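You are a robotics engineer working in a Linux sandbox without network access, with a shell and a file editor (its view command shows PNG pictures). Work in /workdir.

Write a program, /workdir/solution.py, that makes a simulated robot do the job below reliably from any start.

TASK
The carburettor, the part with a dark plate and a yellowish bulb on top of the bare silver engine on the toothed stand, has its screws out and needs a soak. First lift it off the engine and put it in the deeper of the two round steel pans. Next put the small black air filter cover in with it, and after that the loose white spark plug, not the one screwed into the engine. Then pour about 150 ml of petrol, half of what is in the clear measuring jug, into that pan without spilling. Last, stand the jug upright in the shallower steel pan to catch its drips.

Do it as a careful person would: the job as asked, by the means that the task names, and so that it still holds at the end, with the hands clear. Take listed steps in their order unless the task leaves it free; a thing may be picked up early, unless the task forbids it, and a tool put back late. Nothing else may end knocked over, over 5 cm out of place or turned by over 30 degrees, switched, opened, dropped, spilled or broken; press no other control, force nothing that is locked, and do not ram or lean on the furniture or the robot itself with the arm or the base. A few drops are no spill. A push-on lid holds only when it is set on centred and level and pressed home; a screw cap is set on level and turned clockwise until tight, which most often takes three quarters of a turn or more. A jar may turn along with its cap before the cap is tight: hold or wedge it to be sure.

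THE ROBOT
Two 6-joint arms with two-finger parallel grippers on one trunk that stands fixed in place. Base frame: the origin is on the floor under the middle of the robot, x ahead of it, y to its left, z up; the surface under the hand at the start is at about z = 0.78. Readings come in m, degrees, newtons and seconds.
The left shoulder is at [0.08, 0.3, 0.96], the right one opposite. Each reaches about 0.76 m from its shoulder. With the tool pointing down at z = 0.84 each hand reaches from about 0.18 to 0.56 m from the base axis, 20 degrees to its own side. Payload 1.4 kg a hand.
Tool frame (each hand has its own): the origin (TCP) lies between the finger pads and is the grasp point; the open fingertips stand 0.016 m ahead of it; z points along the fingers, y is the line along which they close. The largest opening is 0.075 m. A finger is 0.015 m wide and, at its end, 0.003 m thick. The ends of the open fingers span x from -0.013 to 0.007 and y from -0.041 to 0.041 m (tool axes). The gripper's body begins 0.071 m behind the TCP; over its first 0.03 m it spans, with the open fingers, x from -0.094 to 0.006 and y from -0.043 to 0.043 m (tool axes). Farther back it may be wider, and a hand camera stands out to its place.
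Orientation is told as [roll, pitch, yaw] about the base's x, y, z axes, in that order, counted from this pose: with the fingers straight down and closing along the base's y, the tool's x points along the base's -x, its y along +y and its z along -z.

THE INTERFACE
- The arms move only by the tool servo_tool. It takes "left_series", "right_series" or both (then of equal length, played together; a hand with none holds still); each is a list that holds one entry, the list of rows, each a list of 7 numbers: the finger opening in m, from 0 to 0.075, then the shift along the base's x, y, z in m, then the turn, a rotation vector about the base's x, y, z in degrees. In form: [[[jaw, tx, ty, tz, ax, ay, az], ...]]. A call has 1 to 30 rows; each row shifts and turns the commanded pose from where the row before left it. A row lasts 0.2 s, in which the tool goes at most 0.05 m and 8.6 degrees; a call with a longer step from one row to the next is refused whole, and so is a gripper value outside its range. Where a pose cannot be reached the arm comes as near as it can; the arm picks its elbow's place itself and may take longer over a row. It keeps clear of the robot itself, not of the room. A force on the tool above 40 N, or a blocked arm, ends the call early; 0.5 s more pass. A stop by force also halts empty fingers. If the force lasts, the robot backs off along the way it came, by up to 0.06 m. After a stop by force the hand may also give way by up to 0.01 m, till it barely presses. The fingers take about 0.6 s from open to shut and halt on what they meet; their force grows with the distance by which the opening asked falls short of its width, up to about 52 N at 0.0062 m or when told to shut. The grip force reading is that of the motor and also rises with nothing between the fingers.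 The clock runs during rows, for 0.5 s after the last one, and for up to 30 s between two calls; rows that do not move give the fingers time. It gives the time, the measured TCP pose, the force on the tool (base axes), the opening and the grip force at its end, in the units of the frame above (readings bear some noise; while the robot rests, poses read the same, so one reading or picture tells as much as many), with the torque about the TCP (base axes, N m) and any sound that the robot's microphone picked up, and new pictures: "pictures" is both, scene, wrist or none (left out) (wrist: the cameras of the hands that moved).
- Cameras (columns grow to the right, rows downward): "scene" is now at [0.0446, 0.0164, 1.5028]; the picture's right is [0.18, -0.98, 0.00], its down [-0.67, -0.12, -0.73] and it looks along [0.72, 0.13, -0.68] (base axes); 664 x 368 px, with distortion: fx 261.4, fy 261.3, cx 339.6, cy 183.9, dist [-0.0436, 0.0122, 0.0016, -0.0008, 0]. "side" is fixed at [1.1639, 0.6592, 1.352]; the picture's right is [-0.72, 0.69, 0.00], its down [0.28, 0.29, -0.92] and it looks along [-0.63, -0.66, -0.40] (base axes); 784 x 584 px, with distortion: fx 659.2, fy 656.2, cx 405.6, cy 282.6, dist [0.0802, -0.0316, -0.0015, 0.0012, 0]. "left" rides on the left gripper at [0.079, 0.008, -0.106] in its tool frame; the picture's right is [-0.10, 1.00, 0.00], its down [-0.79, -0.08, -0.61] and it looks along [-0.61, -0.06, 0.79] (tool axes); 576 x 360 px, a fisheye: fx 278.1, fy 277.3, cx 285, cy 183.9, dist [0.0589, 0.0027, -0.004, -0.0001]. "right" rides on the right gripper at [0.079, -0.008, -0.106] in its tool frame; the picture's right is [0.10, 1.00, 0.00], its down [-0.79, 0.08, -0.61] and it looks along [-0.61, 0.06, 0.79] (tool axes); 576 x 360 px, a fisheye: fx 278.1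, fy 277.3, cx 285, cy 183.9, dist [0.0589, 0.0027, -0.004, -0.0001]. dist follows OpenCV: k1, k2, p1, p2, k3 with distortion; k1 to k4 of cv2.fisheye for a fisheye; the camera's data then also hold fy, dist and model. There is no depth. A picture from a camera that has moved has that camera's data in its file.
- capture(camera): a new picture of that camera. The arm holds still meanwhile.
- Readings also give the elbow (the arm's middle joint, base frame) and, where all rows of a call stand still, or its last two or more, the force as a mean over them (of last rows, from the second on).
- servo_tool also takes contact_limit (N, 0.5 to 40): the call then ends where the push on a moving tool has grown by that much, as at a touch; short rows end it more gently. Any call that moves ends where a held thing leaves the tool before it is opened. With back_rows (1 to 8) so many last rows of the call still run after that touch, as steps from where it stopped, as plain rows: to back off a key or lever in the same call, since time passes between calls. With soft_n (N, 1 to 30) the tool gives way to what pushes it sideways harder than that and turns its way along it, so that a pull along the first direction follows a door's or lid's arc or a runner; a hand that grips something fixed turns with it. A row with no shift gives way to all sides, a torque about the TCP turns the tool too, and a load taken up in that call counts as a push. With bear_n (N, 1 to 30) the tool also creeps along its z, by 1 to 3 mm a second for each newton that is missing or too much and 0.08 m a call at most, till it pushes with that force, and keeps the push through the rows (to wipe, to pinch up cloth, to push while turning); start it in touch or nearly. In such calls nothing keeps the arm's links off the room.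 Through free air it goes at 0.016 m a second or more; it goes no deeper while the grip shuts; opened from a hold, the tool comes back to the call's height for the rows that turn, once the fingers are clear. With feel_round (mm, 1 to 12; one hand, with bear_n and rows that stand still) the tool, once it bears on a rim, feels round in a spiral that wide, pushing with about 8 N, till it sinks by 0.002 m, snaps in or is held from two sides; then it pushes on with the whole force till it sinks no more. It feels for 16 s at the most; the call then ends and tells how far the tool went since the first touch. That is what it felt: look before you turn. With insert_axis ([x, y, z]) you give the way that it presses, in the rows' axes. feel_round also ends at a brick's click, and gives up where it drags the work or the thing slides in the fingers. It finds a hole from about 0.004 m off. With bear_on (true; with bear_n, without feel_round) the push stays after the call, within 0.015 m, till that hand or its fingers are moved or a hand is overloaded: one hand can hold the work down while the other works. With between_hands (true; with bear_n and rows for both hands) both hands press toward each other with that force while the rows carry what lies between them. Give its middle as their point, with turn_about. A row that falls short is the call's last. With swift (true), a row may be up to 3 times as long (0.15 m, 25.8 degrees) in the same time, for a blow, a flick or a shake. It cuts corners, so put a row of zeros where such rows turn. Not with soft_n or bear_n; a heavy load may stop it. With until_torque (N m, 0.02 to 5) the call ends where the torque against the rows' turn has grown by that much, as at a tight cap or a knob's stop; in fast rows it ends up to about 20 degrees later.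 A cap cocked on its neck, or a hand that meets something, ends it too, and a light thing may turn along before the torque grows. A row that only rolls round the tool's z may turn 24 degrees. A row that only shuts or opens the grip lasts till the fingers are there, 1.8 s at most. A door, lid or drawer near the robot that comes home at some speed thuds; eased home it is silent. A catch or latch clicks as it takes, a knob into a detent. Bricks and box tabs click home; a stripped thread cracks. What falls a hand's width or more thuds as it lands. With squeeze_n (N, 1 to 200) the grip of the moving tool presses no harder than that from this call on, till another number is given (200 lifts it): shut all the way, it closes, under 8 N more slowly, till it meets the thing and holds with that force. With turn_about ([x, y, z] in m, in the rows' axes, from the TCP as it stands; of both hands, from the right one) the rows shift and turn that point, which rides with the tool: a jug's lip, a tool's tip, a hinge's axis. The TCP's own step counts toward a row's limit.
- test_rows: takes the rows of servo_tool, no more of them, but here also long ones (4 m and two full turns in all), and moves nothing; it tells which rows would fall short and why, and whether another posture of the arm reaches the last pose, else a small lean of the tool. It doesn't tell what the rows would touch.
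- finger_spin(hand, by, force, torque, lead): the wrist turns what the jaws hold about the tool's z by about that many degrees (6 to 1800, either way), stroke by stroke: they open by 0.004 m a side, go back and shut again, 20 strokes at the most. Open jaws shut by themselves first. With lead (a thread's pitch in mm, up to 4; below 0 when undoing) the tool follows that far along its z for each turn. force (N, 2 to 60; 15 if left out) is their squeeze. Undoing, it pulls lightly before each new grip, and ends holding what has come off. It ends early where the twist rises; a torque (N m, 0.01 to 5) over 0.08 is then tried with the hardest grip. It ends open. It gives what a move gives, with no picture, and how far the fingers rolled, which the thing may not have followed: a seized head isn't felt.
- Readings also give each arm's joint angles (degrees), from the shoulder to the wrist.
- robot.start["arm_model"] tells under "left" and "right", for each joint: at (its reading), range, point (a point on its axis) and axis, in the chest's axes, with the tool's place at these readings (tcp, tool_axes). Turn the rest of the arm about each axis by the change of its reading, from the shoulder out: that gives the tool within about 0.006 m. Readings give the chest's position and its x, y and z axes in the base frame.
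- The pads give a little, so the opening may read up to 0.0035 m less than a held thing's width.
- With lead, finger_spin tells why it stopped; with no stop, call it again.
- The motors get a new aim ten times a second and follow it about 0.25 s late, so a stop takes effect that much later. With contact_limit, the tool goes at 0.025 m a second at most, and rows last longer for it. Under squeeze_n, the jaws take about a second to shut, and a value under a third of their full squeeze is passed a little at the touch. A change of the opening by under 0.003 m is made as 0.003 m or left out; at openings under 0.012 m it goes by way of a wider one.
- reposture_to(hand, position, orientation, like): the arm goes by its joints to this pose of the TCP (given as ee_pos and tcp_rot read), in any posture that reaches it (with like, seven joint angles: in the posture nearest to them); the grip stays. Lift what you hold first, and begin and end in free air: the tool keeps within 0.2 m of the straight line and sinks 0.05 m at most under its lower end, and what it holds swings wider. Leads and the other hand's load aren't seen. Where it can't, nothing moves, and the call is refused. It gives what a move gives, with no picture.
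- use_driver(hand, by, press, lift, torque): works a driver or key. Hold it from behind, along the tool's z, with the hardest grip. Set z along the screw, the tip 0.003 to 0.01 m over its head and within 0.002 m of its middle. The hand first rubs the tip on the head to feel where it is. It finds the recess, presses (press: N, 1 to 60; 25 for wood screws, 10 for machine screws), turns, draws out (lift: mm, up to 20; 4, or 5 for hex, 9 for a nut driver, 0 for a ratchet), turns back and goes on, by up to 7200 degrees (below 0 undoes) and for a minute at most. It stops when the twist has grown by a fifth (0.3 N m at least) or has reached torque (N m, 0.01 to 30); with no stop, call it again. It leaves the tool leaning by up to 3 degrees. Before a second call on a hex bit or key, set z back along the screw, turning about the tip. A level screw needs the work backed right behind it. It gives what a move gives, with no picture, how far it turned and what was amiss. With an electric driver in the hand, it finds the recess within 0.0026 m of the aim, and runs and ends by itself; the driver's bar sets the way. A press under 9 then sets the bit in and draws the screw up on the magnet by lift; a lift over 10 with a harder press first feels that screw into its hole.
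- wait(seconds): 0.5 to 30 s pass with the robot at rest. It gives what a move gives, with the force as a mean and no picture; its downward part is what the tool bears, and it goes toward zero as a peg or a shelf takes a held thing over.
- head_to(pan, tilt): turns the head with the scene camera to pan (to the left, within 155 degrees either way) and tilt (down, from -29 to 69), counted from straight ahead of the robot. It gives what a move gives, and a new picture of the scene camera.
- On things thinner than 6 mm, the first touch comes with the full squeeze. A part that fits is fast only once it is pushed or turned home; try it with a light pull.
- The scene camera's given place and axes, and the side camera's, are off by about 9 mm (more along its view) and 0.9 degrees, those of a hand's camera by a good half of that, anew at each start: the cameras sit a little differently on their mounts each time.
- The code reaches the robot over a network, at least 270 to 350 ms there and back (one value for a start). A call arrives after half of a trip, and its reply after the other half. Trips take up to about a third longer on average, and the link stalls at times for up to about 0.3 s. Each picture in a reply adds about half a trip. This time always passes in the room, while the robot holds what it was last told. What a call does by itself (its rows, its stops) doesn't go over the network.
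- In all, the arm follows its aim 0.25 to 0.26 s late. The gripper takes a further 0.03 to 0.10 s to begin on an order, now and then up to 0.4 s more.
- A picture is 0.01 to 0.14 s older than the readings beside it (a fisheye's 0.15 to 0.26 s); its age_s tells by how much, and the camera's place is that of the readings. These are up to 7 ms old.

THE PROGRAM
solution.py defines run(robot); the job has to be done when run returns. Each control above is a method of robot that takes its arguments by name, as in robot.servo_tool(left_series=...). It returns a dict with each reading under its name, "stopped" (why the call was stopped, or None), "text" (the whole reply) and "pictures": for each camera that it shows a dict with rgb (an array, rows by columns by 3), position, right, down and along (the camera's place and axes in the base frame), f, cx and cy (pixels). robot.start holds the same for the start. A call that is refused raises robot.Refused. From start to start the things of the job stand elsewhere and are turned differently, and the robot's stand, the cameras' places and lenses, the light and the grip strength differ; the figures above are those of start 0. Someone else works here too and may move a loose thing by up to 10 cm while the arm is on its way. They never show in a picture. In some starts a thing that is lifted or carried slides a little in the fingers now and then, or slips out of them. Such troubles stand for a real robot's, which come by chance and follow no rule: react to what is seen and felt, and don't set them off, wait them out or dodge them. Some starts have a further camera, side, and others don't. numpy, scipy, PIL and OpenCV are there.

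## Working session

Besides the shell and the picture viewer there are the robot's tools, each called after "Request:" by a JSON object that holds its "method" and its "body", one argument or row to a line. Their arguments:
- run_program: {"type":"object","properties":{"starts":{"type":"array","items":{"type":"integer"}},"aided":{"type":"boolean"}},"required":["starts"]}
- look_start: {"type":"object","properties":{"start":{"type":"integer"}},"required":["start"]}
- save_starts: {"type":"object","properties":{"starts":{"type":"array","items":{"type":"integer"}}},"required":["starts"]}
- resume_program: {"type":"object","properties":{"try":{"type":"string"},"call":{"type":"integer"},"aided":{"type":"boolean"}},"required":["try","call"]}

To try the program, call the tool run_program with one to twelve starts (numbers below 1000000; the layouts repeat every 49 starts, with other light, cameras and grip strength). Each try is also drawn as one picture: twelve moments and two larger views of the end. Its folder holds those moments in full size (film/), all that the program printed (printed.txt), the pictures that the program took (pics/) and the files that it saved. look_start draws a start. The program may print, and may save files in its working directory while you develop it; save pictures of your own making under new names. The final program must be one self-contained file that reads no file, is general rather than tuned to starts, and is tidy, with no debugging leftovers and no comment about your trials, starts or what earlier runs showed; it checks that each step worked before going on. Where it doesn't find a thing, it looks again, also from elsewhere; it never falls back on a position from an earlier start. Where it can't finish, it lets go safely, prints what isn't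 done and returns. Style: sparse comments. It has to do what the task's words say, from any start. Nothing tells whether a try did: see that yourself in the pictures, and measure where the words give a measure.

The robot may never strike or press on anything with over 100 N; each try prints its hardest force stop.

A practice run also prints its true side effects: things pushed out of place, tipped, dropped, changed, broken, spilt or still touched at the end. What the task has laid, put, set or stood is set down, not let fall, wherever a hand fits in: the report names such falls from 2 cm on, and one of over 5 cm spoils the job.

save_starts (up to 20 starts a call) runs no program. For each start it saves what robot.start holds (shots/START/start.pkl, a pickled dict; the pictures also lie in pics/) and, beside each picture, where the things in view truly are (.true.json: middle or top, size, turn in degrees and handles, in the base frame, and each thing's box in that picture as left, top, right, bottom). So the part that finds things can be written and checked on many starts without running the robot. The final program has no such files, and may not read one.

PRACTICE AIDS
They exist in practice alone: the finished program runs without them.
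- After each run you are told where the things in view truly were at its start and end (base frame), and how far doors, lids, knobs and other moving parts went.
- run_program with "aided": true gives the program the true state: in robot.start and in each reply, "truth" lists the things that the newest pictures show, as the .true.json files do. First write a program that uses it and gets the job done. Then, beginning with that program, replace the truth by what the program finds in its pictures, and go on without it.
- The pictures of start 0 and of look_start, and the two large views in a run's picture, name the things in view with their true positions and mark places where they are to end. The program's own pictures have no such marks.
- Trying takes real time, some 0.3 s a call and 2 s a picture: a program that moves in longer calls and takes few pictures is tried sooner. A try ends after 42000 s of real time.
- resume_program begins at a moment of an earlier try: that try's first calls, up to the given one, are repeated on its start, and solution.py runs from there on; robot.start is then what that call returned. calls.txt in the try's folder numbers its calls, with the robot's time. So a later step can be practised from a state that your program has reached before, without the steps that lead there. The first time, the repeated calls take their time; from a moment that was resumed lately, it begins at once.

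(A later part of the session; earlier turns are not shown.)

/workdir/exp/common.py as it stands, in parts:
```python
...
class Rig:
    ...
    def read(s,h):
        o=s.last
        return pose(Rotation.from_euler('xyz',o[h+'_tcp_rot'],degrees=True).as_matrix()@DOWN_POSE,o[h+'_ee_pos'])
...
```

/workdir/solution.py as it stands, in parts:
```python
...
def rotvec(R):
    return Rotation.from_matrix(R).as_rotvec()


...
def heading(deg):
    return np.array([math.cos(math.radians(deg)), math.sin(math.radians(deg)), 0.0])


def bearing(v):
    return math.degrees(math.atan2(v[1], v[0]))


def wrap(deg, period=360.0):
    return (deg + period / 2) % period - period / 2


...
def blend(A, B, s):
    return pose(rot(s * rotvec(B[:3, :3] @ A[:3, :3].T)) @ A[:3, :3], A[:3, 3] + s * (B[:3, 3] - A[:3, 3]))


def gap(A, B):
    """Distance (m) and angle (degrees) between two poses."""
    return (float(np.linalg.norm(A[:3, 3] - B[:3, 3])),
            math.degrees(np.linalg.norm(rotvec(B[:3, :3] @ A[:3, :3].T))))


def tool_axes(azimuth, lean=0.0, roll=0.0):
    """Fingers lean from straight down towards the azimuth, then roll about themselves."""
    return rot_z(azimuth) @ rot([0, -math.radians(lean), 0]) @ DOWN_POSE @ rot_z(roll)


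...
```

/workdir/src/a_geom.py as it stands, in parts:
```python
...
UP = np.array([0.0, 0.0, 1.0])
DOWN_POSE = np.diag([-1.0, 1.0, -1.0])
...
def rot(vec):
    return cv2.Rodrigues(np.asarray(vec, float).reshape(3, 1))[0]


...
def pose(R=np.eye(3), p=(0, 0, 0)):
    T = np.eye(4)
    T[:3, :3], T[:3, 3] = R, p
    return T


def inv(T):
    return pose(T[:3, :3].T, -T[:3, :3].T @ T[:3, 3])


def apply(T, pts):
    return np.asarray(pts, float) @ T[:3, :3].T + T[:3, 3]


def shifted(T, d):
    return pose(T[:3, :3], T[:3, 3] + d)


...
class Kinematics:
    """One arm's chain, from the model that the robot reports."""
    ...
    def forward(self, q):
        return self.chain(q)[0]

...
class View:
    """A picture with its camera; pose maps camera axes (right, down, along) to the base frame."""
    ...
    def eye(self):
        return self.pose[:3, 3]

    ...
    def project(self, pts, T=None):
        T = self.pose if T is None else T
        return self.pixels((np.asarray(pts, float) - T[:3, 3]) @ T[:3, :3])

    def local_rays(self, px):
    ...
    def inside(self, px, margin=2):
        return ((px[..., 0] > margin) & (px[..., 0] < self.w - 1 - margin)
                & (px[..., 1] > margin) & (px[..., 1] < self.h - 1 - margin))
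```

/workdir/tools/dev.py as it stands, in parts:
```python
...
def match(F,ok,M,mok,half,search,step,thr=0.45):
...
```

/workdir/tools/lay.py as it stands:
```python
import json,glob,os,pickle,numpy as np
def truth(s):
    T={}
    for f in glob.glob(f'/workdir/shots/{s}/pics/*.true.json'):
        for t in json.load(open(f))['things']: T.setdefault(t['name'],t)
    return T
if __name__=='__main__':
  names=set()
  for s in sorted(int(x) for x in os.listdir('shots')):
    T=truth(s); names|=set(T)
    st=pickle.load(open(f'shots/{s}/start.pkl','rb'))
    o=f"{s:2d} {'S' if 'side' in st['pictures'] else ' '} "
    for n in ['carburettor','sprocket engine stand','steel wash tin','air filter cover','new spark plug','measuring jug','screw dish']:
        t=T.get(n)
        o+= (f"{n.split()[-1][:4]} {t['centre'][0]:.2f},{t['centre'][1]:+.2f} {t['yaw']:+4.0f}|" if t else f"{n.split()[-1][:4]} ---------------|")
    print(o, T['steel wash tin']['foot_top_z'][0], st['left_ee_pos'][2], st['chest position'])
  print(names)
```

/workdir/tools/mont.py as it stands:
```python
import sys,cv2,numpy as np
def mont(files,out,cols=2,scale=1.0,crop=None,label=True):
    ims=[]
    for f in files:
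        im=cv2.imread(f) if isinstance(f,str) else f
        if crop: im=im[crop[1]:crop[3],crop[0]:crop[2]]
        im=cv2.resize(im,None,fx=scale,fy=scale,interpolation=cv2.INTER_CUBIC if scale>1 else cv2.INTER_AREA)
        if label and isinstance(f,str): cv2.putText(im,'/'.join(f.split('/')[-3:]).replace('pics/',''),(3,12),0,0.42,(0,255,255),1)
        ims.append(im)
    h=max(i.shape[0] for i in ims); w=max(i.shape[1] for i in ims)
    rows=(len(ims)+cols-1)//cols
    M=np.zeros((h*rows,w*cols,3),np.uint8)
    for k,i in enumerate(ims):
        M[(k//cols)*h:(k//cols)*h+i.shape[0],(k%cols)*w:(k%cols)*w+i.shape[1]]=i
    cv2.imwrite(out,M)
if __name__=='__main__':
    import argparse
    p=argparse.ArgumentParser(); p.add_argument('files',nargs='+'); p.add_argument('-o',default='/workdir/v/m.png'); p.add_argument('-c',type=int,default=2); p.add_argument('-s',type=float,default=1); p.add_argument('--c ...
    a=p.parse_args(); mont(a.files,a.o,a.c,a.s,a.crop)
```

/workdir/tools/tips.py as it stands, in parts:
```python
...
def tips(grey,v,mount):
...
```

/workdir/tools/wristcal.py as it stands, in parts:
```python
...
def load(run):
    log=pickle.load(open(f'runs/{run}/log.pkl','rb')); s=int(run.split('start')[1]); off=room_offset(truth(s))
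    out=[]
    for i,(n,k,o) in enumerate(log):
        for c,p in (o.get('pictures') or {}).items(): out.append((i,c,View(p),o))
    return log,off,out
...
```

View /workdir/v/a.png

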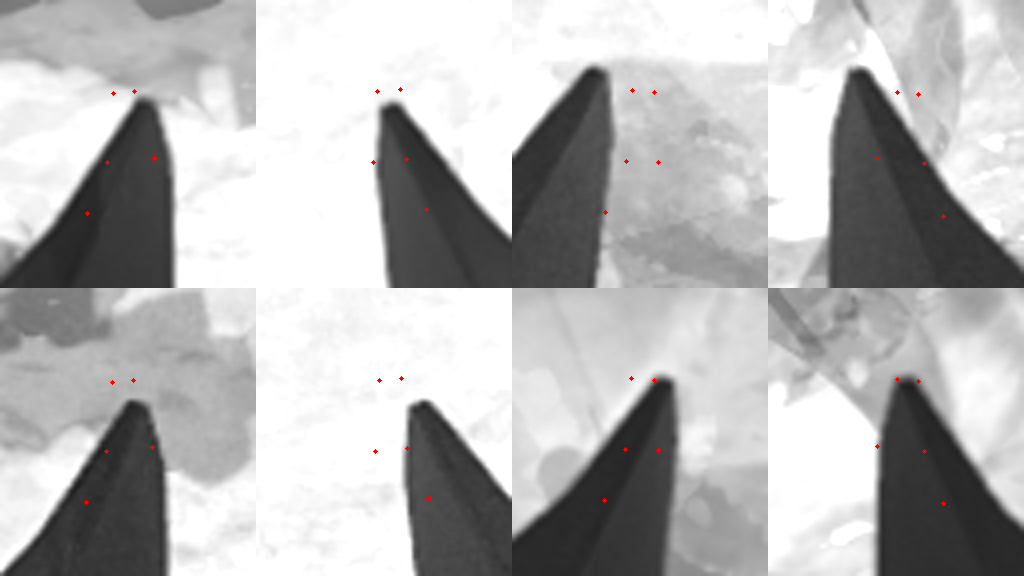

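```bash
cd /workdir; cat > src/b_calib.py <<'E'
from a_geom import *
BENCH = 0.78
JAW = 0.075
SIDES = ("left", "right")
TIP_APEX = np.array([[0.0062, -0.0390, 0.016], [0.0062, 0.0390, 0.016]])


def twist(x):
    return pose(rot(x[:3]), x[3:6])


def sample(image, px, mode=cv2.INTER_LINEAR):
    px = np.asarray(px, np.float32)
    flat = px if px.ndim == 3 else px.reshape(1, -1, 2)
    out = cv2.remap(image, flat[..., 0], flat[..., 1], mode, borderMode=cv2.BORDER_REPLICATE)
    return out.reshape(px.shape[:-1] + image.shape[2:])


def texture(image, valid, fine=1.0, coarse=5.0):
    """Band-passed brightness and warmth, of equal contrast in light and shade."""
    log = np.log(image.astype(np.float32) + 12)
    w = valid.astype(np.float32)
    both = np.dstack([log.mean(2), 1.5 * (log[..., 0] - log[..., 2])]) * w[..., None]

    def blur(s):
        return cv2.GaussianBlur(both, (0, 0), s) / np.maximum(cv2.GaussianBlur(w, (0, 0), s), 1e-3)[..., None]

    band = (blur(fine) - blur(coarse)) * w[..., None]
    return band / (np.sqrt(cv2.GaussianBlur((band ** 2).sum(2), (0, 0), coarse)) + 0.01)[..., None]


def peak_offset(a, b, c):
    return (a - c) / min(2 * (a + c - 2 * b), -1e-9)


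def finger_outline(opening):
    """Points of the two fingers and of the gripper's body, in tool axes."""
    parts = []
    for s in (-1, 1):
        y = opening / 2
        parts.append([[x, s * (y + dy), z] for x, dy, z in (
            (0.007, 0, 0.016), (-0.002, 0, 0.016), (0.007, 0.003, 0.016), (-0.013, 0, 0.0), (0.007, 0.008, -0.012),
            (-0.050, 0, -0.055), (0.007, 0, -0.062), (0.007, 0.026, -0.040), (0.007, 0.032, -0.060),
            (-0.045, 0.030, -0.060), (0.0, 0.0, -0.080))])
    parts.append([[x, y, z] for x in (-0.094, 0.007) for y in (-0.05, 0, 0.05) for z in (-0.060, -0.10)])
    return [np.array(p) for p in parts]


class Shot(View):
    """A hand camera's picture with the readings it was taken at."""

    def __init__(self, picture, side, q, read, opening):
        super().__init__(picture)
        self.side, self.q, self.read, self.opening = side, q, read, opening
        self.own = np.zeros(6)
        self.links = None
        self.hidden = []
        self.tool = read

    def clear(self, grow=4):
        """Mask of the pixels that the gripper, and what it holds, leave free."""
        mask = np.ones((self.h, self.w), np.uint8)
        for part in finger_outline(self.opening) + self.hidden:
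            a, b = np.triu_indices(len(part), 1)
            px = self.project(apply(self.tool, np.vstack([part, (part[a] + part[b]) / 2])))
            cv2.fillConvexPoly(mask, cv2.convexHull(np.round(px).astype(np.int32)), 0)
        cols, rows = np.meshgrid(np.arange(self.w), np.arange(self.h))
        mask[np.hypot(cols - self.c[0], rows - self.c[1]) > 1.14 * self.f[0]] = 0
        return cv2.erode(mask, np.ones((2 * grow + 1,) * 2, np.uint8))


class Calibration:
    """Finds where the cameras and fingers truly are, by matching the bench's grain between the cameras."""

    HEAD_SIGMA = np.r_[np.radians([0.5] * 3), 0.006, 0.006, 0.010]
    # joint zeros, arm foot, camera mount, give of the joints under load
    ARM_SIGMA = np.r_[np.radians([0.3, 0.4, 0.4, 3.0, 2.5, 2.0]), 0.012, 0.008, 0.004,
                      np.radians([0.7] * 3), 0.004, 0.004, 0.005, np.radians([0.4, 0.3, 0.4])]
    OWN_SIGMA = np.r_[np.radians([0.2] * 3), [0.0007] * 3]

    def __init__(self, chains, overview):
        self.chains, self.overview = chains, overview
        self.head = np.zeros(6)
        self.arm = {s: np.zeros(len(self.ARM_SIGMA)) for s in SIDES}
        self.shots = {s: [] for s in SIDES}
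        self.mount, self.tips, self.maps = {}, {}, {}

    def true_tool(self, side, q, x=None):
        x = self.arm[side] if x is None else x
        chain = self.chains[side]
        T, points, axes = chain.chain(q)
        q = q + x[:6]
        q[1:4] += x[15:18] * np.cross(T[:3, 3] - points[1:4], -UP).dot(axes[1]) / [0.4, 0.3, 0.2]
        return shifted(chain.forward(q), x[6:9])

    def tool_at(self, side, q, read, x=None):
        return self.true_tool(side, q, x) @ inv(self.chains[side].forward(q)) @ read

    def joints_for(self, side, T, q):
        """Joint readings at which the tool truly stands at T."""
        chain = self.chains[side]
        for _ in range(3):
            q = chain.solve(T @ inv(self.true_tool(side, q)) @ chain.forward(q), q)
            if q is None:
                return None
        return q

    def place(self, view):
        if isinstance(view, Shot):
            self.mount.setdefault(view.side, inv(view.read) @ view.told)
            view.tool = self.tool_at(view.side, view.q, view.read) @ twist(view.own)
            view.pose = view.tool @ self.mount[view.side] @ twist(self.arm[view.side][9:15])
        else:
            view.pose = view.told @ twist(self.head)
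        return view

    def bench_map(self, cell):
        if cell not in self.maps:
            xs, ys = np.arange(0.15, 1.2, cell), np.arange(-1.0, 1.0, cell)
            grid = np.dstack(np.meshgrid(xs, ys, indexing="ij") + (np.full((len(xs), len(ys)), BENCH),))
            px = self.place(self.overview).project(grid)
            valid = self.overview.inside(px)
            self.maps[cell] = grid, px, valid, texture(sample(self.overview.rgb, px, cv2.INTER_CUBIC), valid)
        return self.maps[cell]

    def link(self, shot, cell, reach, half=12):
        """Pairs spots of the bench in a hand's picture with the head camera's rays to them."""
        grid, head_px, known, chart = self.bench_map(cell)
        self.place(shot)
        i0, j0 = np.maximum((shot.eye[:2] - 0.55 - grid[0, 0, :2]) / cell, 0).astype(int)
        box = np.s_[i0:i0 + int(1.1 / cell), j0:j0 + int(1.1 / cell)]
        grid, head_px, known, chart = grid[box], head_px[box], known[box], chart[box]
        px = shot.project(grid)
        away = np.linalg.norm(grid - shot.eye, axis=-1)
        valid = (shot.inside(px) & (away < min(0.65, 4 * (shot.eye[2] - BENCH)))
                 & (sample(shot.clear(10), px, cv2.INTER_NEAREST) > 0))
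        seen = texture(sample(cv2.GaussianBlur(shot.rgb, (0, 0), 0.7), px), valid)
        whole = cv2.blur((valid & known).astype(np.float32), (2 * half + 1,) * 2) > 0.9
        r = int(reach / cell)
        m = half + r
        here, there = [], []
        for i in range(m, valid.shape[0] - m, half - 2):
            for j in range(m, valid.shape[1] - m, half - 2):
                if not whole[i, j]:
                    continue
                fit = cv2.matchTemplate(chart[i - m:i + m + 1, j - m:j + m + 1],
                                        seen[i - half:i + half + 1, j - half:j + half + 1], cv2.TM_CCORR_NORMED)
                _, best, _, (b, a) = cv2.minMaxLoc(fit)
                if best > 0.5 and 0 < a < 2 * r and 0 < b < 2 * r:
                    here.append(px[i, j])
                    there.append([j + b - r + peak_offset(*fit[a, b - 1:b + 2]),
                                  i + a - r + peak_offset(*fit[a - 1:a + 2, b])])
        shot.links = None
        if len(here) >= 12:
            keep = np.unique(np.linspace(0, len(here) - 1, 160).astype(int))
            there = ndimage.map_coordinates
E
python3 - <<'E'
s=open('/workdir/src/b_calib.py').read()
s=s.replace("""            there = ndimage.map_coordinates
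""","""            where = np.array(there)[keep, ::-1].T
            there = np.stack([ndimage.map_coordinates(head_px[..., k], where, order=1) for k in (0, 1)], -1)
            shot.links = self.overview.local_rays(there), np.array(here)[keep]

    def misfit(self, shot, camera, head):
        rays, px = shot.links
        rays = rays @ head[:3, :3].T
        spots = head[:3, 3] + rays * ((BENCH - head[2, 3]) / rays[:, 2:])
        return shot.project(spots, camera) - px

    def find_tips(self, side):
        shots = [s for s in self.shots[side] if s.opening > JAW - 0.001]
        grey = np.median([s.rgb.mean(2) for s in shots], 0).astype(np.float32)
        found = []
        for x, y in shots[0].project(TIP_APEX, self.mount[side]).astype(int):
            patch = cv2.resize(grey[y - 30:y + 42, x - 36:x + 36], None, fx=4, fy=4, interpolation=cv2.INTER_CUBIC)
            dark = np.percentile(patch[-40:], 15)
            light = np.median(patch[:120])
            for _ in range(2):
                labels = ndimage.label(ndimage.binary_opening(patch < (dark + light) / 2, np.ones((5, 5))))[0]
                rows, cols = np.nonzero(labels == np.bincount(labels[-8][labels[-8] > 0], minlength=2).argmax())
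                if len(rows) < 500 or rows.min() < 24:
                    return
                top = rows.min()
                col = cols[rows < top + 6].mean()
                light = np.median(patch[top - 22:top - 10, max(int(col) - 16, 0):int(col) + 16])
            found.append([x - 36 + (col + 0.5) / 4 - 0.5, y - 30 + top / 4 - 0.5])
        self.tips[side] = np.array(found)

    def adjust(self, sides, scales, free_head=True):
        shots = {s: [v for v in self.shots[s] if v.links is not None] for s in sides}
        slack = {v: inv(self.chains[s].forward(v.q)) @ v.read for s in sides for v in shots[s]}
        n = len(self.ARM_SIGMA)

        def residuals(z, scale):
            head = self.overview.told @ twist(z[:6] * self.HEAD_SIGMA if free_head else self.head)
            out = [z]
            for k, s in enumerate(sides):
                x = z[6 + k * n:6 + (k + 1) * n] * self.ARM_SIGMA
                mount = self.mount[s] @ twist(x[9:15])
                for v in shots[s]:
                    e = self.misfit(v, self.true_tool(s, v.q, x) @ slack[v] @ mount, head)
                    e2 = (e ** 2).sum(1, keepdims=True) / scale ** 2 + 1e-9
                    out.append((e * np.sqrt(np.log1p(e2) / e2)).ravel() * 0.4 / max(1.0, scale / 2))
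                if s in self.tips:
                    out.append((self.shots[s][0].project(TIP_APEX, mount) - self.tips[s]).ravel() / 0.4)
            return np.concatenate(out)

        z = np.concatenate([self.head / self.HEAD_SIGMA] + [self.arm[s] / self.ARM_SIGMA for s in sides])
        for scale in scales:
            z = optimize.least_squares(residuals, z, args=(scale,), method="lm", max_nfev=8 * len(z), ftol=1e-4).x
        if free_head:
            self.head = z[:6] * self.HEAD_SIGMA
            self.maps = {}
        for k, s in enumerate(sides):
            self.arm[s] = z[6 + k * n:6 + (k + 1) * n] * self.ARM_SIGMA

    def refine(self, shot, give=1.0):
        \"\"\"Adds what the arm's model leaves over for one picture. Gives the number of spots that agree.\"\"\"
        shot.own = np.zeros(6)
        self.place(shot)
        if shot.links is None:
            return 0
        tool, mount, head = shot.tool, inv(shot.tool) @ shot.pose, self.place(self.overview).pose

        def residuals(z, scale):
            e = self.misfit(shot, tool @ twist(z * self.OWN_SIGMA * give) @ mount, head)
            e2 = (e ** 2).sum(1, keepdims=True) / scale ** 2 + 1e-9
            return np.r_[z, (e * np.sqrt(np.log1p(e2) / e2)).ravel() * 0.7]

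        z = np.zeros(6)
        for scale in (3.0, 1.0):
            z = optimize.least_squares(residuals, z, args=(scale,), method="lm").x
        shot.own = z * self.OWN_SIGMA * give
        good = int((np.linalg.norm(self.misfit(shot, self.place(shot).pose, head), axis=1) < 1.2).sum())
        if good < 15:
            shot.own = np.zeros(6)
            self.place(shot)
        return good

    def solve(self):
        \"\"\"Fits both arms and the head to the pictures so far. Gives each arm's count of well matched pictures.\"\"\"
        for side in SIDES:
            for shot in self.shots[side]:
                shot.own = np.zeros(6)
                self.link(shot, 0.004, 0.07, half=10)
            self.find_tips(side)
            self.adjust([side], (25, 10, 4), free_head=False)
        for cell, reach, scales in ((0.003, 0.024, (4, 2)), (0.002, 0.010, (1.5,))):
            for side in SIDES:
                for shot in self.shots[side]:
                    self.link(shot, cell, reach)
            self.adjust(SIDES, scales)
        return {side: sum(self.refine(shot) > 40 for shot in self.shots[side]) for side in SIDES}
""")
open('/workdir/src/b_calib.py','w').write(s)
E
cat > tools/tcal.py <<'E'
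from dev import *
from b_calib import *
def readpose(o,h): return pose(Rotation.from_euler('xyz',o[h+'_tcp_rot'],degrees=True).as_matrix()@DOWN_POSE,o[h+'_ee_pos'])
def mkshot(o,h): return Shot(o['pictures'][h],h,np.radians(o[h+'_joint angles'])[Kinematics.JOINTS],readpose(o,h),o[h+'_width'])
def setup(run):
    log=pickle.load(open(f'runs/{run}/log.pkl','rb')); st=log[0][2]
    chains={h:Kinematics(st['arm_model'][h],pose(np.array(st['chest axes']).T,st['chest position'])) for h in SIDES}
    ov=View([o for n,k,o in log if n=='head_to'][0]['pictures']['scene'])
    return log,Calibration(chains,ov)
def show(c):
    print('head',np.degrees(c.head[:3]).round(2),(c.head[3:]*1e3).round(1))
    for h in SIDES:
        x=c.arm[h]; print(h,'off',np.degrees(x[:6]).round(1),'base',(x[6:9]*1e3).round(1),'mount',np.degrees(x[9:12]).round(1),(x[12:15]*1e3).round(1),'give',np.degrees(x[15:]).round(2), 'tiperr',(c.shots[h][0].project(TIP_APEX,c.mount[h]@twist(x[9:15]))-c.tips[h]).ravel().round(1) if h in c.tips else None)
if __name__=='__main__':
  for run in sys.argv[2:]:
    log,c=setup(run); N=int(sys.argv[1])
    S={h:[mkshot(o,h) for n,k,o in log[1:] if h in (o.get('pictures') or {})] for h in SIDES}
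    for h in SIDES: c.shots[h]=S[h][:N]
    t=time.time(); print(run,c.solve(),time.time()-t); show(c)
    for h in SIDES:
        E=[];G=[]
        for v in S[h][N:]:
            c.link(v,0.002,0.012); G.append(c.refine(v,3)); E.append(np.r_[np.degrees(v.own[:3]),v.own[3:]*1e3])
        if E: print(h,'held-out rms',np.sqrt(np.mean(np.square(E),0)).round(2),G)
    mont([np.where(S[h][0].clear(0)[...,None]>0,S[h][0].rgb,S[h][0].rgb//2+np.uint8([0,80,0]))[...,::-1] for h in SIDES],'v/a.png',2)
E
python3 tools/tcal.py 7 004_start0 004_start27;  python3 tools/tcal.py 30 004_start0 004_start27
```

```text
004_start0 {'left': 7, 'right': 7} 9.699309587478638
head [-0.79 -0.42  0.22] [-2.9 -3.3  9.7]
left off [-0.2 -0.2 -0.2 -3.  -0.7 -0.8] base [-10.   -3.3   0.7] mount [-0.1 -0.1 -0.4] [-1.2 -0.1 -5.4] give [ 0.48 -0.02  0.25] tiperr [ 0.6 -0.1 -0.9  0.4]
right off [-0.2 -0.4  0.2 -2.8 -1.8 -2.9] base [-9.  -1.9  5.8] mount [-0.3  0.2  0.2] [ 6.   3.4 -0.9] give [-0.03  0.39  0.1 ] tiperr [ 0.8 -0.  -0.7 -0.1]
left held-out rms [0.2  0.2  0.23 1.17 1.11 1.43] [148, 153, 147, 144, 155, 111, 126, 132, 128, 154, 95, 152, 133, 143, 154, 139, 152]
right held-out rms [0.35 0.18 0.22 1.43 1.28 1.86] [131, 147, 109, 126, 123, 131, 124, 132, 123, 121, 132, 126, 131, 126, 128, 122, 147]
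004_start27 {'left': 7, 'right': 7} 9.8942129611969
head [-0.06  0.62 -0.64] [ -1.8   0.3 -15.3]
left off [-0.1  0.   0.   2.4  1.5  2.4] base [ 4.7 -2.7 -1.9] mount [ 0.4  0.1 -0.5] [-2.8 -1.3  3.8] give [ 0.35 -0.07  0.43] tiperr [ 0.5 -0.1 -0.8  0.4]
right off [-0.2 -0.3  0.1  3.7 -2.2 -1.2] base [ 9.9 -0.6  1. ] mount [-0.1 -0.4 -0. ] [ 0.4  1.4 -6.5] give [ 0.11  0.12 -0.02] tiperr [ 0.7  0.  -0.6 -0.1]
left held-out rms [0.22 0.24 0.27 1.38 1.4  1.35] [154, 139, 149, 128, 148, 119, 138, 138, 129, 148, 53, 112, 136, 145, 152, 147, 157]
right held-out rms [0.31 0.21 0.15 1.69 1.49 1.38] [114, 123, 106, 119, 113, 117, 114, 128, 121, 134, 113, 101, 122, 115, 127, 129, 121]
004_start0 {'left': 24, 'right': 24} 31.648405075073242
head [-0.91 -0.76  0.2 ] [-0.5 -5.6  2.8]
left off [-0.4  0.4 -0.  -3.4 -0.6 -1. ] base [-11.4   2.3   7.6] mount [-0.1 -0.1 -0.4] [-1.4  0.1 -7.5] give [0.21 0.03 0.32] tiperr [ 1.6 -0.2 -1.9  0.6]
right off [-0.5 -0.6  0.1 -2.5 -2.4 -2.8] base [-8.8 -3.3  2.8] mount [-0.3  0.4 -0.1] [ 5.7  3.7 -2.2] give [ 0.32 -0.01  0.06] tiperr [ 1.3 -0.4 -1.6 -0.1]
004_start27 {'left': 24, 'right': 24} 32.30624771118164
head [-0.    0.3  -0.79] [  0.3  -0.6 -19.1]
left off [-0.1  0.4  0.2  2.   1.7  2.6] base [3.6 2.  2.7] mount [ 0.3  0.2 -0.5] [-3.1 -1.4  1.7] give [ 0.22 -0.04  0.5 ] tiperr [ 1.5 -0.1 -1.8  0.5]
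right off [-0.3 -0.2 -0.1  3.6 -2.5 -1.3] base [11.6 -1.5 -1.3] mount [-0.2 -0.2 -0.2] [-0.   1.6 -8.2] give [0.14 0.02 0.15] tiperr [ 1.3 -0.5 -1.7 -0.4]
```

View /workdir/v/a.png

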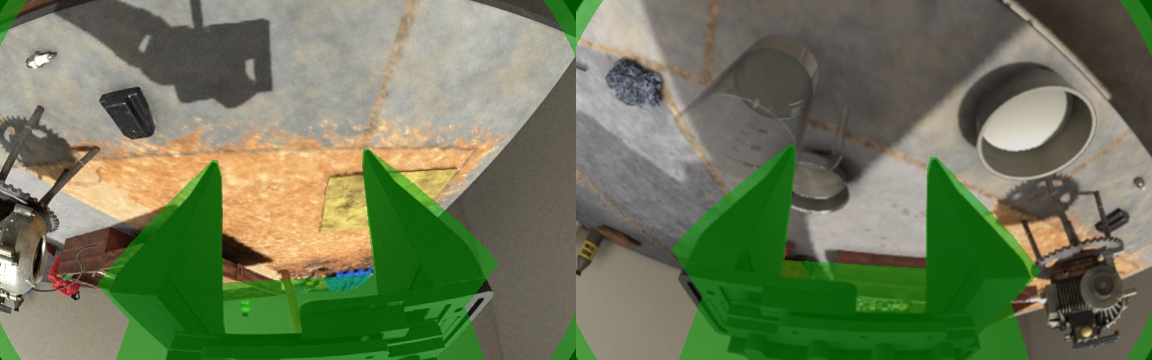

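```bash
cd /workdir; cat > tools/tips2.py <<'E'
from tcal import *
R=[]
for s in sorted(int(x) for x in os.listdir('shots')):
    st=pickle.load(open(f'shots/{s}/start.pkl','rb'))
    chains={h:Kinematics(st['arm_model'][h],pose(np.array(st['chest axes']).T,st['chest position'])) for h in SIDES}
    c=Calibration(chains,View(st['pictures']['scene']))
    for h in SIDES:
        v=mkshot(st,h); c.place(v); c.shots[h]=[v]; c.find_tips(h)
        if h in c.tips:
            R.append(np.r_[h=='left',(c.tips[h]-v.project(TIP_APEX,c.mount[h])).ravel(),v.f,v.c,v.dist[0]])
R=np.array(R)
for l in(1,0):
    r=R[R[:,0]==l]; sep=r[:,3]-r[:,1]; ok=(np.abs(r[:,4]-r[:,2])<5)&(np.abs(sep)<16)
    print(l,len(r),ok.sum(),r[ok,1:].mean(0),r[ok,1:].std(0),'sep',sep[ok].mean(),sep[ok].std())
E
python3 tools/tips2.py
```

```text
1 34 27 [  0.4011   1.0023   0.3843   1.329  278.1    277.3    285.     183.9      0.0589] [5.7298 8.8547 7.0899 9.3892 0.     0.     0.     0.     0.    ] sep -0.016789218253252244 7.128335504122803
0 34 32 [ -0.7034  -3.9302  -0.5212  -3.9957 278.1    277.3    285.     183.9      0.0589] [5.971  4.6056 6.5033 4.0823 0.     0.     0.     0.     0.    ] sep 0.1822410046180698 5.202786394258954
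```

```bash
cd /workdir; python3 - <<'E'
s=open('src/b_calib.py').read()
s=s.replace("""(-0.050, 0, -0.055), (0.007, 0, -0.062), (0.007, 0.026, -0.040), (0.007, 0.032, -0.060),
            (-0.045, 0.030, -0.060), (0.0, 0.0, -0.080))])""","""(-0.050, 0, -0.055), (0.007, 0, -0.062), (0.007, 0.024, -0.043), (0.007, 0.027, -0.068),
            (-0.050, 0.027, -0.068), (0.007, 0.0, -0.080))])""")
s=s.replace("for y in (-0.05, 0, 0.05) for z in (-0.060, -0.10)]","for y in (-0.043, 0, 0.043) for z in (-0.062, -0.10)]")
open('src/b_calib.py','w').write(s)
E
cat > src/c_arm.py <<'E'
from b_calib import *


class Trouble(Exception):
    """A step that cannot be finished."""


class Rig:
    """The robot, its newest readings and its calibration."""

    def __init__(self, robot):
        self.robot = robot
        self.now = start = robot.start
        chest = pose(np.array(start["chest axes"]).T, start["chest position"])
        chains = {s: Kinematics(start["arm_model"][s], chest) for s in SIDES}
        self.cal = Calibration(chains, None)
        self.left, self.right = Arm(self, "left"), Arm(self, "right")

    def call(self, name, **args):
        reply = getattr(self.robot, name)(**args)
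        if "left_ee_pos" in reply:
            self.now = reply
        return reply

    def head_view(self, pan=None, tilt=None):
        reply = self.call("capture", camera="scene") if pan is None else self.call("head_to", pan=pan, tilt=tilt)
        return self.cal.place(View(reply["pictures"]["scene"]))


class Arm:
    """Moves one hand to true poses. Rows shift the command, so the sag already taken up stays taken up."""

    def __init__(self, rig, side):
        self.rig, self.side, self.cal = rig, side, rig.cal
        self.chain = rig.cal.chains[side]
        self.jaw = self.width
        self.held = None

    def reading(self, name):
        return self.rig.now[f"{self.side}_{name}"]

    @property
    def q(self):
        return np.radians(self.reading("joint angles"))[Kinematics.JOINTS]

    @property
    def width(self):
        return self.reading("width")

    @property
    def read(self):
        return pose(Rotation.from_euler("xyz", self.reading("tcp_rot"), degrees=True).as_matrix() @ DOWN_POSE,
                    self.reading("ee_pos"))

    @property
    def tool(self):
        return self.cal.tool_at(self.side, self.q, self.read)

    @property
    def foot(self):
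        return self.chain.points[0]

    def rows(self, start, stops, step, turn):
        rows = []
        for stop in stops:
            far, angle = gap(start, stop)
            n = max(1, math.ceil(max(far / step, angle / turn)))
            move = np.r_[stop[:3, 3] - start[:3, 3], np.degrees(rotvec(stop[:3, :3] @ start[:3, :3].T))] / n
            rows += [[self.jaw] + move.tolist()] * n
            start = stop
        return rows

    def send(self, rows, **options):
        """Plays rows. Gives the reason if they were stopped."""
        for i in range(0, len(rows), 30):
            reply = self.rig.call("servo_tool", **{f"{self.side}_series": [rows[i:i + 30]]}, **options)
            if reply["stopped"]:
                return reply["stopped"]
        return None

    def play(self, path, step=0.035, turn=6.0, **options):
        """Follows a list of joint readings."""
        return self.send(self.rows(self.read, [self.chain.forward(q) for q in path], step, turn), **options)

    def nudge(self, T, gain=1.0, **options):
        """Shifts the command by what the tool lacks of the true pose T."""
        here, read = self.tool, self.read
        return self.send(self.rows(read, [blend(here, T, gain) @ inv(here) @ read], 0.01, 3.0), **options)

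    def settle(self, T, near=0.001, angle=0.4, tries=8):
        for _ in range(tries):
            far, off = gap(self.tool, T)
            if far < near and off < angle:
                return True
            if self.nudge(T, 0.9):
                break
        return False

    def grip(self, opening, **options):
        self.jaw = float(np.clip(opening, 0.0, JAW))
        return self.send([[self.jaw] + [0.0] * 6] * 2, **options)

    def shoot(self, locate=True):
        picture = self.rig.call("capture", camera=self.side)["pictures"][self.side]
        shot = self.cal.place(Shot(picture, self.side, self.q, self.read, self.width))
        if self.held is not None:
            shot.hidden = [self.held]
        if locate:
            self.cal.link(shot, 0.002, 0.012)
            self.cal.refine(shot)
        return shot
E
cat > tools/build.py <<'E'
import sys,re,glob
def body(f):
    return ''.join(l for l in open(f) if not re.match(r'from [a-z]_\w+ import \*',l)).strip('\n')
parts=[body(f) for f in sorted(glob.glob('/workdir/src/[a-z]_*.py'))]
if len(sys.argv)>1:
    parts.append(body('/workdir/exp/wrap.py'))
    if sys.argv[1]!='log': parts.append(body(f'/workdir/exp/{sys.argv[1]}.py'))
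open('/workdir/solution.py','w').write('\n\n\n'.join(parts)+'\n')
E
cat > exp/wrap.py <<'E'
import pickle, traceback
np.set_printoptions(precision=4,suppress=True,linewidth=170)
LOG=[]; TRUTH={}; NOTES=[]
class Spy:
    def __init__(s,r):
        s.r=r; s.start=r.start; s.Refused=r.Refused; LOG.append(('start',{},r.start)); s.upd(r.start)
    def upd(s,o):
        for t in o.get('truth') or []: TRUTH[t['name']]=t
    def __getattr__(s,n):
        f=getattr(s.r,n)
        def g(**kw):
            o=f(**kw); LOG.append((n,kw,o)); s.upd(o)
            if o.get('stopped'): print(f'   [{len(LOG)-1}] stopped:',o['stopped'][:200])
            return o
        return g
_run=globals().get('run')
def run(robot):
    t=time.process_time()
    try: (globals().get('main') or _run)(Spy(robot))
    except Exception: print(traceback.format_exc())
    finally:
        pickle.dump(LOG,open('log.pkl','wb')); pickle.dump(NOTES,open('notes.pkl','wb')); print('cpu',round(time.process_time()-t),'calls',len(LOG))
E
cat > exp/e3.py <<'E'
def jgo(a,T,**kw):
    q1=a.cal.joints_for(a.side,T,a.q)
    if q1 is None: q1=a.cal.joints_for(a.side,T,a.chain.at)
    if q1 is None or q1[2]<0.45: return False
    q0=a.q; n=max(1,int(np.abs(q1-q0).max()/0.09))
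    a.play([q0+(q1-q0)*(i+1)/n for i in range(n)],**kw); return True
def aim(p,dist,az,lean,roll=0,off=16):
    R=tool_axes(az,lean,roll); d=np.array([-math.sin(math.radians(off)),0,math.cos(math.radians(off))])
    return pose(R,np.array(p)-R@(np.array([0.08,0,-0.106])+d*dist))
SURVEY=[(25,0.36,1.00,0,0,0),(35,0.45,0.99,10,5,70),(20,0.50,1.03,0,25,-10),(30,0.36,1.0,-20,10,-70),(45,0.42,0.97,-15,-8,30),(22,0.40,1.02,20,15,40),(28,0.42,0.97,-10,20,-45)]
def survey(g):
    for a,sg in((g.left,1),(g.right,-1)):
        a.send(a.rows(a.read,[shifted(a.read,[-0.01,0,max(0.03,1.03-a.read[2,3])])],0.035,6))
        jgo(a,pose(tool_axes(sg*60,10),[0.2,sg*0.52,1.05]))
    g.cal.overview=g.head_view(0,52)
    for a,sg in((g.left,1),(g.right,-1)):
        for az,r,z,daz,lean,roll in SURVEY:
            if sg<0: az-=25; z+=0.04
            if jgo(a,pose(tool_axes(sg*(az+daz),lean,sg*roll),np.r_[a.foot[:2],z]+heading(sg*az)*r)): g.cal.shots[a.side].append(a.shoot(False))
    print(g.cal.solve())
def main(robot):
    g=Rig(robot); survey(g)
    a=g.left; C=lambda n: np.array(TRUTH[n]['centre'])
    def views(a,n,L,p=None):
        p=C(n) if p is None else p; az0=bearing(p-a.foot)
        for d,daz,lean,roll in L:
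            T=aim(p,d,az0+daz,lean,roll)
            if jgo(a,T): a.shoot(False); NOTES.append((n,len(LOG)-1))
    views(a,'air filter cover',[(0.22,0,0,0),(0.2,0,-12,0),(0.2,0,15,0),(0.2,0,0,60),(0.2,0,0,-60),(0.2,0,0,100),(0.2,-90,25,0),(0.2,-60,35,0),(0.22,0,40,0),(0.18,0,-18,0)])
    jgo(a,pose(tool_axes(0,0),[0.36,0.36,0.95]))
    views(a,'new spark plug',[(0.2,0,-12,0),(0.18,0,5,0),(0.18,0,-5,-60)])
    # settle test and table touch
    for p,lean in(([0.42,0.38,0.82],0),([0.46,0.50,0.82],30)):
        T=pose(tool_axes(15,lean),p); jgo(a,shifted(T,UP*0.06)); jgo(a,T)
        for i in range(8):
            print('  err',((a.tool-T)[:3,3]*1e3).round(1),round(gap(a.tool,T)[1],2)); a.nudge(T,0.9)
        a.grip(0.012); a.shoot(False); NOTES.append(('jaw',len(LOG)-1))
        for i in range(14):
            s=a.send([[a.jaw,0,0,-0.003,0,0,0]])
            print('  tipz',round(apply(a.tool,[0.007,0,0.016])[2],4),a.reading('contact_force'))
        jgo(a,shifted(T,UP*0.1)); a.grip(0.075)
    jgo(a,pose(tool_axes(0,45),[0.36,0.36,1.18]))
    c=C('carburettor')
    views(a,'carburettor',[(0.2,-15,40,0),(0.17,-15,45,0),(0.17,-40,45,0),(0.17,20,45,0),(0.17,0,38,60),(0.17,0,38,-60),(0.2,0,30,0)],c+UP*0.02)
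    jgo(a,pose(tool_axes(0,45),[0.3,0.36,1.18]))
    a=g.right
    views(a,'measuring jug',[(0.33,0,0,0),(0.33,0,15,0),(0.3,0,35,0),(0.3,30,35,0),(0.3,-30,35,0),(0.3,0,10,80),(0.3,0,10,-80),(0.28,0,50,0),(0.28,0,60,0)])
    jgo(a,pose(tool_axes(0,10),[0.36,-0.28,1.02]))
    views(a,'steel wash tin',[(0.27,0,-8,0),(0.27,0,20,0),(0.27,0,0,-70)])
    jgo(a,pose(tool_axes(10,20),[0.45,-0.22,1.02]))
    views(a,'screw dish',[(0.3,0,25,0),(0.27,0,35,0),(0.3,0,25,-50)])
E
python3 tools/build.py e3
```

```text
(no output)
```

Request:
{"method": "run_program", "body": {
  "starts": [0],
  "aided": true
}}

```text
start 0: the program ran to its end; ended at 152 s after 96 calls; force stops 0; side effects: none; picture: runs/005_start0/film.png
truly, at the start (base frame, m): carburettor middle [0.562, 0.174, 1.049], turned -125.0 degrees; steel wash tin middle [0.472, -0.097, 0.809], turned 101.0 degrees; air filter cover middle [0.556, 0.428, 0.793], turned 12.0 degrees; new spark plug middle [0.4, 0.284, 0.789], turned -90.0 degrees; measuring jug middle [0.541, -0.415, 0.852], turned -93.0 degrees; screw dish middle [0.785, -0.272, 0.801], turned -14.0 degrees; starter cup middle [0.541, 0.187, 0.982], turned to 0.0 degrees (shut 0.0, open 360.0); sprocket engine stand middle [0.557, 0.165, 0.85], turned -90.0 degrees; bare engine middle [0.556, 0.18, 0.985], turned -125.0 degrees; choke lever middle [0.533, 0.198, 1.059], turned to 0.0 degrees (shut 0.0, open 40.0); intake block middle [0.567, 0.159, 1.021], turned -125.0 degrees; stop switch wire middle [0.639, 0.237, 0.992]; primer bulb middle [0.549, 0.133, 1.046], slid to -0.0 (shut 0.0, open 0.006); throttle lever middle [0.581, 0.138, 1.046], turned to -0.0 degrees (shut 0.0, open 60.0); spark plug middle [0.621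, 0.113, 0.97], turned -125.0 degrees; oily cotton rag middle [0.662, -0.638, 0.794]
truly, at the end (base frame, m): carburettor middle [0.563, 0.174, 1.049], turned -127.0 degrees; steel wash tin middle [0.472, -0.097, 0.809], turned 101.0 degrees; air filter cover middle [0.484, 0.418, 0.793], turned 15.0 degrees; new spark plug middle [0.4, 0.284, 0.789], turned -90.0 degrees; measuring jug middle [0.541, -0.415, 0.852], turned -93.0 degrees; screw dish middle [0.785, -0.272, 0.801], turned -14.0 degrees; choke lever middle [0.535, 0.199, 1.059], turned to 0.0 degrees (shut 0.0, open 40.0); starter cup middle [0.543, 0.188, 0.982], turned to 0.0 degrees (shut 0.0, open 360.0); primer bulb middle [0.549, 0.134, 1.046], slid to -0.0 (shut 0.0, open 0.006); intake block middle [0.567, 0.159, 1.021], turned -127.0 degrees; spark plug middle [0.62, 0.112, 0.97], turned -127.0 degrees; throttle lever middle [0.581, 0.137, 1.046], turned to -0.0 degrees (shut 0.0, open 60.0); bare engine middle [0.557, 0.181, 0.985], turned -127.0 degrees; stop switch wire middle [0.642, 0.235, 0.992]; sprocket engine stand middle [0.557, 0.165, 0.85], turned -90.0 degrees
truly, parts that move: starter cup turns from 0 (shut) to 360 (open) degrees: 0 at the start, 0 to 0 on the way, 0 at the end; choke lever turns from 0 (shut) to 40 (open) degrees: 0 at the start, 0 to 0 on the way, 0 at the end; primer bulb slides from 0 (shut) to 6 (open) mm: -0 at the start, -0 to -0 on the way, -0 at the end; throttle lever turns from 0 (shut) to 60 (open) degrees: -0 at the start, -0 to -0 on the way, -0 at the end
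{'left': 3, 'right': 2}
  err [ 2.9  1.9 11.5] 1.54
  err [-0.3  1.  -1.4] 0.28
  err [-2.6 -0.4 -2.3] 0.58
  err [0.8 0.6 0.2] 0.2
  err [ 2.7  0.3 -0.2] 0.38
  err [-2.9 -1.4 -3.4] 0.68
  err [-1.1 -0.1 -1.3] 0.5
  err [ 0.7  0.3 -1.7] 0.23
  tipz 0.8018 [2.3, 0.4, 1.1]
  tipz 0.8009 [4.3, 0.7, 0.5]
  tipz 0.799 [2.5, 1.5, 1.2]
  tipz 0.7974 [2.0, 0.7, 1.4]
  tipz 0.7964 [1.2, -0.8, 0.1]
  tipz 0.795 [-0.1, -0.5, 1.2]
  tipz 0.7922 [-0.1, -0.1, 2.3]
  tipz 0.7897 [-0.4, -0.1, 1.0]
  tipz 0.7866 [0.2, -0.3, 0.9]
  tipz 0.7841 [0.3, -0.7, 0.8]
  tipz 0.7802 [3.4, 0.0, 0.9]
  tipz 0.778 [0.2, 0.0, 2.3]
  tipz 0.7779 [-1.0, -1.4, 3.2]
  tipz 0.7778 [-1.5, 0.3, 4.3]
  err [ 1.8  1.2 11.5] 1.15
  err [ 0.1 -0.1  0.7] 0.36
  err [ 0.2 -0.1  0.6] 0.41
  err [-0.4 -0.6 -2.4] 0.21
  err [-0.7 -0.2 -2.6] 0.28
  err [-0.7 -0.3 -2.1] 0.29
  err [-0.8 -0.1 -2.2] 0.29
  err [-0.8 -0.2 -2.1] 0.26
  tipz 0.8012 [1.1, 0.8, 0.0]
  tipz 0.8014 [-2.3, -0.6, 1.5]
  tipz 0.8019 [-0.6, 0.1, 1.9]
  tipz 0.7984 [0.0, 0.4, 2.1]
  tipz 0.7969 [-2.9, -1.4, 2.1]
  tipz 0.7927 [0.3, -0.3, 1.2]
  tipz 0.7891 [0.9, 0.3, 2.0]
  tipz 0.7874 [0.7, 0.4, 1.7]
  tipz 0.785 [-2.9, -1.1, 2.3]
  tipz 0.7814 [0.8, 0.4, 2.0]
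  tipz 0.7788 [-1.5, -1.0, 3.1]
  tipz 0.7787 [0.3, 0.0, 2.8]
  tipz 0.7785 [-3.5, -0.8, 6.1]
  tipz 0.7783 [-1.6, 0.4, 7.2]
cpu 5 calls 97
```

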